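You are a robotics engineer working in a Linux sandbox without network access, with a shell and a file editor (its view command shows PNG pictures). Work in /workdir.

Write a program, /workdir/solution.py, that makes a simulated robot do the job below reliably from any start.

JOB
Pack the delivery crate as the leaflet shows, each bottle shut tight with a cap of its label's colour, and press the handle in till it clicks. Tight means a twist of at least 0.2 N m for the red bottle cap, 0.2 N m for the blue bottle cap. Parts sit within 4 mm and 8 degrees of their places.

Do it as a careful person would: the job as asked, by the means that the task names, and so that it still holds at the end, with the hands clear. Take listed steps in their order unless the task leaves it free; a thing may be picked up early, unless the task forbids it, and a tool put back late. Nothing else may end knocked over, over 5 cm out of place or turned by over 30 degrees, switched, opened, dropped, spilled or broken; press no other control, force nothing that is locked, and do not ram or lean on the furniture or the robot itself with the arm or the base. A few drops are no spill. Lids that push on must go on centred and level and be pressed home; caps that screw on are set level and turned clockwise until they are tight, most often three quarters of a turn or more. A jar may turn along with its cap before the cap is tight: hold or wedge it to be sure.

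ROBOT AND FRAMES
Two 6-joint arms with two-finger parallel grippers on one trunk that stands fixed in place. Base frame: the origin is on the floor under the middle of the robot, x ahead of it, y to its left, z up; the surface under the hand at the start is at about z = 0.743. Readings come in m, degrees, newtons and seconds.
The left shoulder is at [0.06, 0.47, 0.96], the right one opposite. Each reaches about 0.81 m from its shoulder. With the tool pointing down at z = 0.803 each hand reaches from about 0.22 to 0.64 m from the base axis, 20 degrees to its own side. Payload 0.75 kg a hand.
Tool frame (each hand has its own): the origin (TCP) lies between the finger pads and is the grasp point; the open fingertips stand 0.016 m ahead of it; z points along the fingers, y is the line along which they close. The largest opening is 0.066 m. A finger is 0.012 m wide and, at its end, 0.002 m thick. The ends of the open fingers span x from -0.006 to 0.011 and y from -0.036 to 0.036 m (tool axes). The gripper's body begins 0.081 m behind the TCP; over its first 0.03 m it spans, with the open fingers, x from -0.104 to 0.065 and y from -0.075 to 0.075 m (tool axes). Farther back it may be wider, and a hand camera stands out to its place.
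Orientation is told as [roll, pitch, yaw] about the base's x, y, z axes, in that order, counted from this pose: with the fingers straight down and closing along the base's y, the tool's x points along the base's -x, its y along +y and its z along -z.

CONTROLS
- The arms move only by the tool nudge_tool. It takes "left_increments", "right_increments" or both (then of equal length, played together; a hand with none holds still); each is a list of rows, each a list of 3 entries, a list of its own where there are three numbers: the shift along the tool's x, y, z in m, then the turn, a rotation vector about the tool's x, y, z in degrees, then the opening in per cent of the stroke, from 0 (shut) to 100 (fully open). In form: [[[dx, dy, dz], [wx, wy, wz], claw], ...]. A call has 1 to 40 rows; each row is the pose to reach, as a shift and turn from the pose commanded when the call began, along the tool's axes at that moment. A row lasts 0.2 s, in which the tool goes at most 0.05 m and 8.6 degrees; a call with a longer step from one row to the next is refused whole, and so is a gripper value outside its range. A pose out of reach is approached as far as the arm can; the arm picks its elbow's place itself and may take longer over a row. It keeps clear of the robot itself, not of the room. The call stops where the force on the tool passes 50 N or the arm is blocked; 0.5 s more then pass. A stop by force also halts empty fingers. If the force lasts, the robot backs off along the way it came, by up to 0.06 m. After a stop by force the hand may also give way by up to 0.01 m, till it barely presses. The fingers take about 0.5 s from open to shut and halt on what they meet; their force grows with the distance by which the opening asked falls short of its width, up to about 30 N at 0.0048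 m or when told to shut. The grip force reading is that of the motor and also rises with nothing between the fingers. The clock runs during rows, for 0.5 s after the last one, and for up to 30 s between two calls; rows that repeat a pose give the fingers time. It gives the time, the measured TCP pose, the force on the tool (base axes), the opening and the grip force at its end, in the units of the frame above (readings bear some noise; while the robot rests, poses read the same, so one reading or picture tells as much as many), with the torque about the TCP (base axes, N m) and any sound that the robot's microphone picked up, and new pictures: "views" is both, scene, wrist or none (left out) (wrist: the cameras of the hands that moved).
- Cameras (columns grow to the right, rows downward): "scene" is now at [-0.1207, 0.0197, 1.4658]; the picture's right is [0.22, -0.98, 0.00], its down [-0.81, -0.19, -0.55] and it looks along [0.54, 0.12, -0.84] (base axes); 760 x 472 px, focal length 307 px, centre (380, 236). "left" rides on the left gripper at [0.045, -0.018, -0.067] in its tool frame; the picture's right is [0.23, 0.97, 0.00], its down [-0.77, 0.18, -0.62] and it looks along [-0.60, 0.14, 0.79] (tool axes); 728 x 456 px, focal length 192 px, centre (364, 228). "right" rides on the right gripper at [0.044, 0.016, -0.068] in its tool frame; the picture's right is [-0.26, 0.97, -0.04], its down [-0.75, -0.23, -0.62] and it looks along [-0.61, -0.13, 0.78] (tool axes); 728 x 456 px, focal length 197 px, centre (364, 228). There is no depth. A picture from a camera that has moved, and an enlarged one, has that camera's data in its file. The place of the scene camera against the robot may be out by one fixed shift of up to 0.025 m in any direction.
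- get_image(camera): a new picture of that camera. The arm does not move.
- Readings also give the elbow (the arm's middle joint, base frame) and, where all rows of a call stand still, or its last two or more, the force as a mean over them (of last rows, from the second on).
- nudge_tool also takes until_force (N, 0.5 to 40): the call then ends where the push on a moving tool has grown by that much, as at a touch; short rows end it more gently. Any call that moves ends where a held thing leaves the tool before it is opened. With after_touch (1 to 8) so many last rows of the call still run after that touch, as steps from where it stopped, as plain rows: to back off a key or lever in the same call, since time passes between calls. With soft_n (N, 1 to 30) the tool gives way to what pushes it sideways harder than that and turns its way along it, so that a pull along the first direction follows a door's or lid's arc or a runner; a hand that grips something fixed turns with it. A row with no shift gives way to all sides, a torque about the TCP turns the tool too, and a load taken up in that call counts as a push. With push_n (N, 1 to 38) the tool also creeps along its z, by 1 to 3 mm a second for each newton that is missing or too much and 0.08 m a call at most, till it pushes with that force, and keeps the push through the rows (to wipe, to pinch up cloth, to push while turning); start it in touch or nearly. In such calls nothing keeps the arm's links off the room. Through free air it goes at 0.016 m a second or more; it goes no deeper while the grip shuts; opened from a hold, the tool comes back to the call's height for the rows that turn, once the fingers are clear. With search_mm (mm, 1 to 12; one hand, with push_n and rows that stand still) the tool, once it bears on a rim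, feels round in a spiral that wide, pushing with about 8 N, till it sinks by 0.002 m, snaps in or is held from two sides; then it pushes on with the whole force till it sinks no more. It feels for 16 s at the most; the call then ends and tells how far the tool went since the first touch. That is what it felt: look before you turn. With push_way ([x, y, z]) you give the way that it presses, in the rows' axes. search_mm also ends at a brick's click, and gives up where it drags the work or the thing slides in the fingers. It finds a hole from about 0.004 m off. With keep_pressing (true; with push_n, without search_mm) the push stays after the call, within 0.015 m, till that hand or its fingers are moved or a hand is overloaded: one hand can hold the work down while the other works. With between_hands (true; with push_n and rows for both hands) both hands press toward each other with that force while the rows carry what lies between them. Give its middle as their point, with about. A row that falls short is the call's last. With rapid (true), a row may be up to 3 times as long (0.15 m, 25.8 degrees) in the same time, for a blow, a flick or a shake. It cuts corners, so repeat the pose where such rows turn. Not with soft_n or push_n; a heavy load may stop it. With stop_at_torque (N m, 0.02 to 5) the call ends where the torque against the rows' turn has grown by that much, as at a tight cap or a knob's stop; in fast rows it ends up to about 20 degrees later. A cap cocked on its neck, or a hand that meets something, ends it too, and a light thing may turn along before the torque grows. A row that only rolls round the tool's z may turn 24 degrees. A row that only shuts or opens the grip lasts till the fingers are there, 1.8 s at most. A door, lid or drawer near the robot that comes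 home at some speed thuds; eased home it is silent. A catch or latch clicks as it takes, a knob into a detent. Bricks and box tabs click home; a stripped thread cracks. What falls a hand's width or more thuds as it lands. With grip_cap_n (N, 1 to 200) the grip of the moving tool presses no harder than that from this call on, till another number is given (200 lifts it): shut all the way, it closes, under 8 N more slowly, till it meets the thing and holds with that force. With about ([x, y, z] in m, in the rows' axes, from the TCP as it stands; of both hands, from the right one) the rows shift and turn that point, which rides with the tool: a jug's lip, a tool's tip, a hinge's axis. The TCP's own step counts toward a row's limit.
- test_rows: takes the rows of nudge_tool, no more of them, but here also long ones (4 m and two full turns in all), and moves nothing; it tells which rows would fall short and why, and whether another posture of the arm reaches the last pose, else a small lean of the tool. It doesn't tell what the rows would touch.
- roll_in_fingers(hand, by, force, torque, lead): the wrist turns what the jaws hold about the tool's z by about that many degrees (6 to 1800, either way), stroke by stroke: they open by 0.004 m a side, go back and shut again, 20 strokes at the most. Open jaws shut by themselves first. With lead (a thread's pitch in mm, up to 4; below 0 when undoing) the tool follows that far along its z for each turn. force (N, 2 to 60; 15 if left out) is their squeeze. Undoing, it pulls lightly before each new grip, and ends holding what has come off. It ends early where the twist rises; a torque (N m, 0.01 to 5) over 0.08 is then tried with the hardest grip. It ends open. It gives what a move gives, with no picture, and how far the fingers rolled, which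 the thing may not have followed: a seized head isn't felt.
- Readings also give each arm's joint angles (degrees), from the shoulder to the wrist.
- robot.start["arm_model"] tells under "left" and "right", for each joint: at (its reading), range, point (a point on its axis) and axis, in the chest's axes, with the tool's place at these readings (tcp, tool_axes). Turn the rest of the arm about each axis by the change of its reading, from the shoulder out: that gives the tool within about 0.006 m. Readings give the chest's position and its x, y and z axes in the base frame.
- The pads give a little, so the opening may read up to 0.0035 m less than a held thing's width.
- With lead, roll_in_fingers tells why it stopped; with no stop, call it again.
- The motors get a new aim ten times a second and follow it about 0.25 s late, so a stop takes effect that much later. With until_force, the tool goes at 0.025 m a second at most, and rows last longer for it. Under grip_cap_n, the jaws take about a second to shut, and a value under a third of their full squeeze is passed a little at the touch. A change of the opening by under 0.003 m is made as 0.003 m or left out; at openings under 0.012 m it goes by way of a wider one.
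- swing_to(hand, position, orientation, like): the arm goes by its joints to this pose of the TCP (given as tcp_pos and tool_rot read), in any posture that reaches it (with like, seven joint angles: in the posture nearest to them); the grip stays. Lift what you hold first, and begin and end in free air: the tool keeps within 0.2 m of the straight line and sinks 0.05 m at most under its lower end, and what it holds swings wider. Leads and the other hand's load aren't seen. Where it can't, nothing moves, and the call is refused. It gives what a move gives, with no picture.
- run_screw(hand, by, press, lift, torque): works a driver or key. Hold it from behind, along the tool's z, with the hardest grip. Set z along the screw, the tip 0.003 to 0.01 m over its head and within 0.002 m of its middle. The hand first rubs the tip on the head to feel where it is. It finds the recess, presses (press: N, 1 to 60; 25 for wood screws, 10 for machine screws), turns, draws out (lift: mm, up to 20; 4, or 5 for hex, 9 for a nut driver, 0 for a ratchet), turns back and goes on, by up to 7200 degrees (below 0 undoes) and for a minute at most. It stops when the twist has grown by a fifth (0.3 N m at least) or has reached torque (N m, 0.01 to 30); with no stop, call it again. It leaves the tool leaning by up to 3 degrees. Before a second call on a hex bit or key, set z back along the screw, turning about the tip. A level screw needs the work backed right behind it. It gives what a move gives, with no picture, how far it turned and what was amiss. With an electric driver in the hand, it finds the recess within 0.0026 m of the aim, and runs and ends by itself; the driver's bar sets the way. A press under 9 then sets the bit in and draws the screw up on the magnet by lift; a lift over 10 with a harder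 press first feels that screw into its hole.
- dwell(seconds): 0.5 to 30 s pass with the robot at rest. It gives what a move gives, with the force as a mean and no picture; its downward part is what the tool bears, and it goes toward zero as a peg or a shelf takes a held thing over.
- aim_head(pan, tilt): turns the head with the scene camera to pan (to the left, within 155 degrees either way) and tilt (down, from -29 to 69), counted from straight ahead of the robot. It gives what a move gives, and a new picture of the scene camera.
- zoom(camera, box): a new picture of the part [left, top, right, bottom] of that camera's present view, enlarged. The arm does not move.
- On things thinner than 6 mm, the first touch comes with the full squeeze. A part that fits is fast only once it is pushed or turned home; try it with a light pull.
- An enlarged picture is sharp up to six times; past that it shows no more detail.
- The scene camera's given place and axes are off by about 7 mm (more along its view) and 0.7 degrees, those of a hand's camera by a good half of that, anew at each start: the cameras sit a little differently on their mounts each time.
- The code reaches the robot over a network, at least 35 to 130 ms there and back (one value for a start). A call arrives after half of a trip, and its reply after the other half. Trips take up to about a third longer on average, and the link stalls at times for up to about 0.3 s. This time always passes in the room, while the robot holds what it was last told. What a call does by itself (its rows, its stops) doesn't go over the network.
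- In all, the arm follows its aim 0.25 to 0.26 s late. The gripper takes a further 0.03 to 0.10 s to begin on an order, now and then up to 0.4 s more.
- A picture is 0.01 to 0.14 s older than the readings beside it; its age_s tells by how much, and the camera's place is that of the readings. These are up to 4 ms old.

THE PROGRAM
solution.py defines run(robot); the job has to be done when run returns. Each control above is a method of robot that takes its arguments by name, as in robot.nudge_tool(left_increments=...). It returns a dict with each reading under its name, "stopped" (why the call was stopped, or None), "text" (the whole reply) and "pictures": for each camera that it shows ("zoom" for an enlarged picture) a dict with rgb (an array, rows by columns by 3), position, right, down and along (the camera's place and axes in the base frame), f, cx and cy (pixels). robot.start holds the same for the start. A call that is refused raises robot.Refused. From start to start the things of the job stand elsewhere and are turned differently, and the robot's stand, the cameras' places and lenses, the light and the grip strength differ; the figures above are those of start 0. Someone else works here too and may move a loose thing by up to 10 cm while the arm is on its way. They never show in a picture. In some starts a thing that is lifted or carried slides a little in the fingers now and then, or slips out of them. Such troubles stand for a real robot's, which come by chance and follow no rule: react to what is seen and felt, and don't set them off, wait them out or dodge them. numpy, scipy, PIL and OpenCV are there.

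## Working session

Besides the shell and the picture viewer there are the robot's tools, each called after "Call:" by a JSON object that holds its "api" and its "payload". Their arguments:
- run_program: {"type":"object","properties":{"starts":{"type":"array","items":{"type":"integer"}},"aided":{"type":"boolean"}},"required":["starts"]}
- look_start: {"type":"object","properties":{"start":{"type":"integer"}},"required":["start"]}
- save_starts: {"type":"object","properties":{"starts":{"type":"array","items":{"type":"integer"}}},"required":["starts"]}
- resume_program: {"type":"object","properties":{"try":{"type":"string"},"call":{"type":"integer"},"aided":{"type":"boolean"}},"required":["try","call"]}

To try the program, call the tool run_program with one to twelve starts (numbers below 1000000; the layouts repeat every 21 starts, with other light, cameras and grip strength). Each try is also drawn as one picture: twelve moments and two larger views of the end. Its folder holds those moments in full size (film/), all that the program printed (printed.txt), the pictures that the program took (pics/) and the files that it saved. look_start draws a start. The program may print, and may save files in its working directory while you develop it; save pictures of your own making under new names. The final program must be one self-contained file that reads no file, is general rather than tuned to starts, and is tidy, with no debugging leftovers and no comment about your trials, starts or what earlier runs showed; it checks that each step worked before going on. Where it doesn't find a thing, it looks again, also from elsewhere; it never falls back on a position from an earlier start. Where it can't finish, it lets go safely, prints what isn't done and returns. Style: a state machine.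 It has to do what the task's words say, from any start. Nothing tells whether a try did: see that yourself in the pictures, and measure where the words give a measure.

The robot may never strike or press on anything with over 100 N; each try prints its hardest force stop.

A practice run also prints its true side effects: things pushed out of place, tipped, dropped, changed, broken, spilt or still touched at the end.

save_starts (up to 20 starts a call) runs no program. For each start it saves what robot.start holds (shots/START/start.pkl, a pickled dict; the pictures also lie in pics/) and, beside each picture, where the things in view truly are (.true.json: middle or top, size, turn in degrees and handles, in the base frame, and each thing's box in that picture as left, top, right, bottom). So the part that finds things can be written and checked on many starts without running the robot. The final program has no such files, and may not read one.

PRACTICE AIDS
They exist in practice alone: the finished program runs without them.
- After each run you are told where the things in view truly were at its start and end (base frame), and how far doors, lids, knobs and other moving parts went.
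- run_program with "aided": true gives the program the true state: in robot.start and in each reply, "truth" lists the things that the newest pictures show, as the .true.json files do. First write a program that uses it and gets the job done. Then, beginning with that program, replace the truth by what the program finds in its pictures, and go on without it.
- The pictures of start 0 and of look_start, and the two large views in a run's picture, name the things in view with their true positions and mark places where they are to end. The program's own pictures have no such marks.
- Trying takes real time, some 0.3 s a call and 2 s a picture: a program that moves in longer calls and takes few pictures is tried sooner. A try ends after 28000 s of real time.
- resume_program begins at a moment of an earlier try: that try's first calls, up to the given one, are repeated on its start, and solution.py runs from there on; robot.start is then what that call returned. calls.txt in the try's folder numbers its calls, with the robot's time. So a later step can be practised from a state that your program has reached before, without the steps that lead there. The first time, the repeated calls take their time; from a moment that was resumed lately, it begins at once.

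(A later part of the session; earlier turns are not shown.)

```bash
cd /workdir && for d in runs/079_* runs/080_*; do echo "== $d"; cat $d/printed.txt | cut -c1-200 | tail -25; done
```

```text
== runs/079_start10500
the blue cap is tight at 0.53 N m
the blue cap is tight at 0.67 N m
the red cap is tight at 0.56 N m
the red cap is tight at 0.63 N m
the handle has clicked in
the crate is packed
== runs/079_start10503
the blue cap is tight at 0.80 N m
the blue cap is tight at 0.71 N m
the red cap is tight at 0.84 N m
the red cap is tight at 0.94 N m
the handle has clicked in
the crate is packed
== runs/079_start10507
the red cap is tight at 0.49 N m
the red cap is tight at 0.73 N m
the blue cap is tight at 0.81 N m
the blue cap is tight at 0.65 N m
the handle has clicked in
the crate is packed
== runs/079_start10510
the red cap is tight at 0.67 N m
the blue cap is tight at 0.66 N m
the blue cap is tight at 0.81 N m
the red cap is tight at 0.60 N m
the handle has clicked in
the crate is packed
== runs/079_start10513
the blue cap is tight at 0.59 N m
the blue cap is tight at 0.53 N m
the red cap is tight at 0.59 N m
the red cap is tight at 0.78 N m
the handle has clicked in
the crate is packed
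== runs/079_start10517
sink: the short divider cannot be put there as it lies in the fingers
bring: the left arm was stopped: stopped in row 5 (left hand): the held thing left the tool; the commanded pose is now the measured one
the red cap is tight at 0.68 N m
the blue cap is tight at 0.70 N m
the blue cap is tight at 0.55 N m
the red cap is tight at 0.62 N m
the handle has clicked in
the crate is packed
== runs/079_start10518
the blue cap is tight at 0.57 N m
the blue cap is tight at 0.39 N m
the red cap is tight at 0.77 N m
the red cap is tight at 0.60 N m
the handle has clicked in
the crate is packed
== runs/079_start10519
the red cap is tight at 0.76 N m
the red cap is tight at 0.66 N m
the blue cap is tight at 0.81 N m
the blue cap is tight at 0.57 N m
the handle has clicked in
the crate is packed
== runs/080_start10501
the blue cap is tight at 1.32 N m
the blue cap is tight at 1.15 N m
the red cap is tight at 1.12 N m
the red cap is tight at 0.95 N m
the handle has clicked in
the crate is packed
== runs/080_start10505
the blue cap is tight at 0.82 N m
the red cap is tight at 0.50 N m
the blue cap is tight at 0.82 N m
the red cap is tight at 0.94 N m
the handle has clicked in
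the crate is packed
== runs/080_start10508
the blue cap is tight at 0.53 N m
the blue cap is tight at 0.54 N m
the red cap is tight at 0.66 N m
the red cap is tight at 0.56 N m
the handle has clicked in
the crate is packed
== runs/080_start10509
approach: the short divider is not where it was
sink: the short divider does not go home
the blue cap is tight at 0.51 N m
the red cap is tight at 0.54 N m
the blue cap is tight at 0.63 N m
the red cap is tight at 0.53 N m
the handle has clicked in
the crate is packed
== runs/080_start10512
the blue cap is tight at 0.57 N m
the red cap is tight at 0.63 N m
the blue cap is tight at 0.75 N m
the red cap is tight at 0.90 N m
the handle has clicked in
the crate is packed
== runs/080_start10515
bring: the right arm was stopped: stopped in row 9 (right hand): the held thing left the tool; the commanded pose is now the measured one
plan: no hand can bring the red bottle
plan: no hand can bring the red bottle
plan: no hand can bring the red bottle
plan: no hand can bring the red bottle
plan: no hand can bring the red bottle
not done: red bottle, blue bottle, blue bottle, red cap, red cap, blue cap, blue cap, handle
== runs/080_start10516
grasp: the right arm was stopped: stopped in row 3 (right hand): the held thing left the tool; the commanded pose is now the measured one
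grasp: the right arm was stopped: stopped in row 3 (right hand): the held thing left the tool; the commanded pose is now the measured one
bring: the left arm was stopped: stopped in row 15 (left hand): the held thing left the tool; the commanded pose is now the measured one
the blue cap is tight at 0.63 N m
the blue cap is tight at 0.55 N m
the red cap is tight at 0.53 N m
the red cap is tight at 0.65 N m
the handle has clicked in
the crate is packed
== runs/080_start10520
the blue cap is tight at 0.83 N m
the blue cap is tight at 0.87 N m
the red cap is tight at 0.71 N m
the red cap is tight at 0.52 N m
the handle has clicked in
the crate is packed
```

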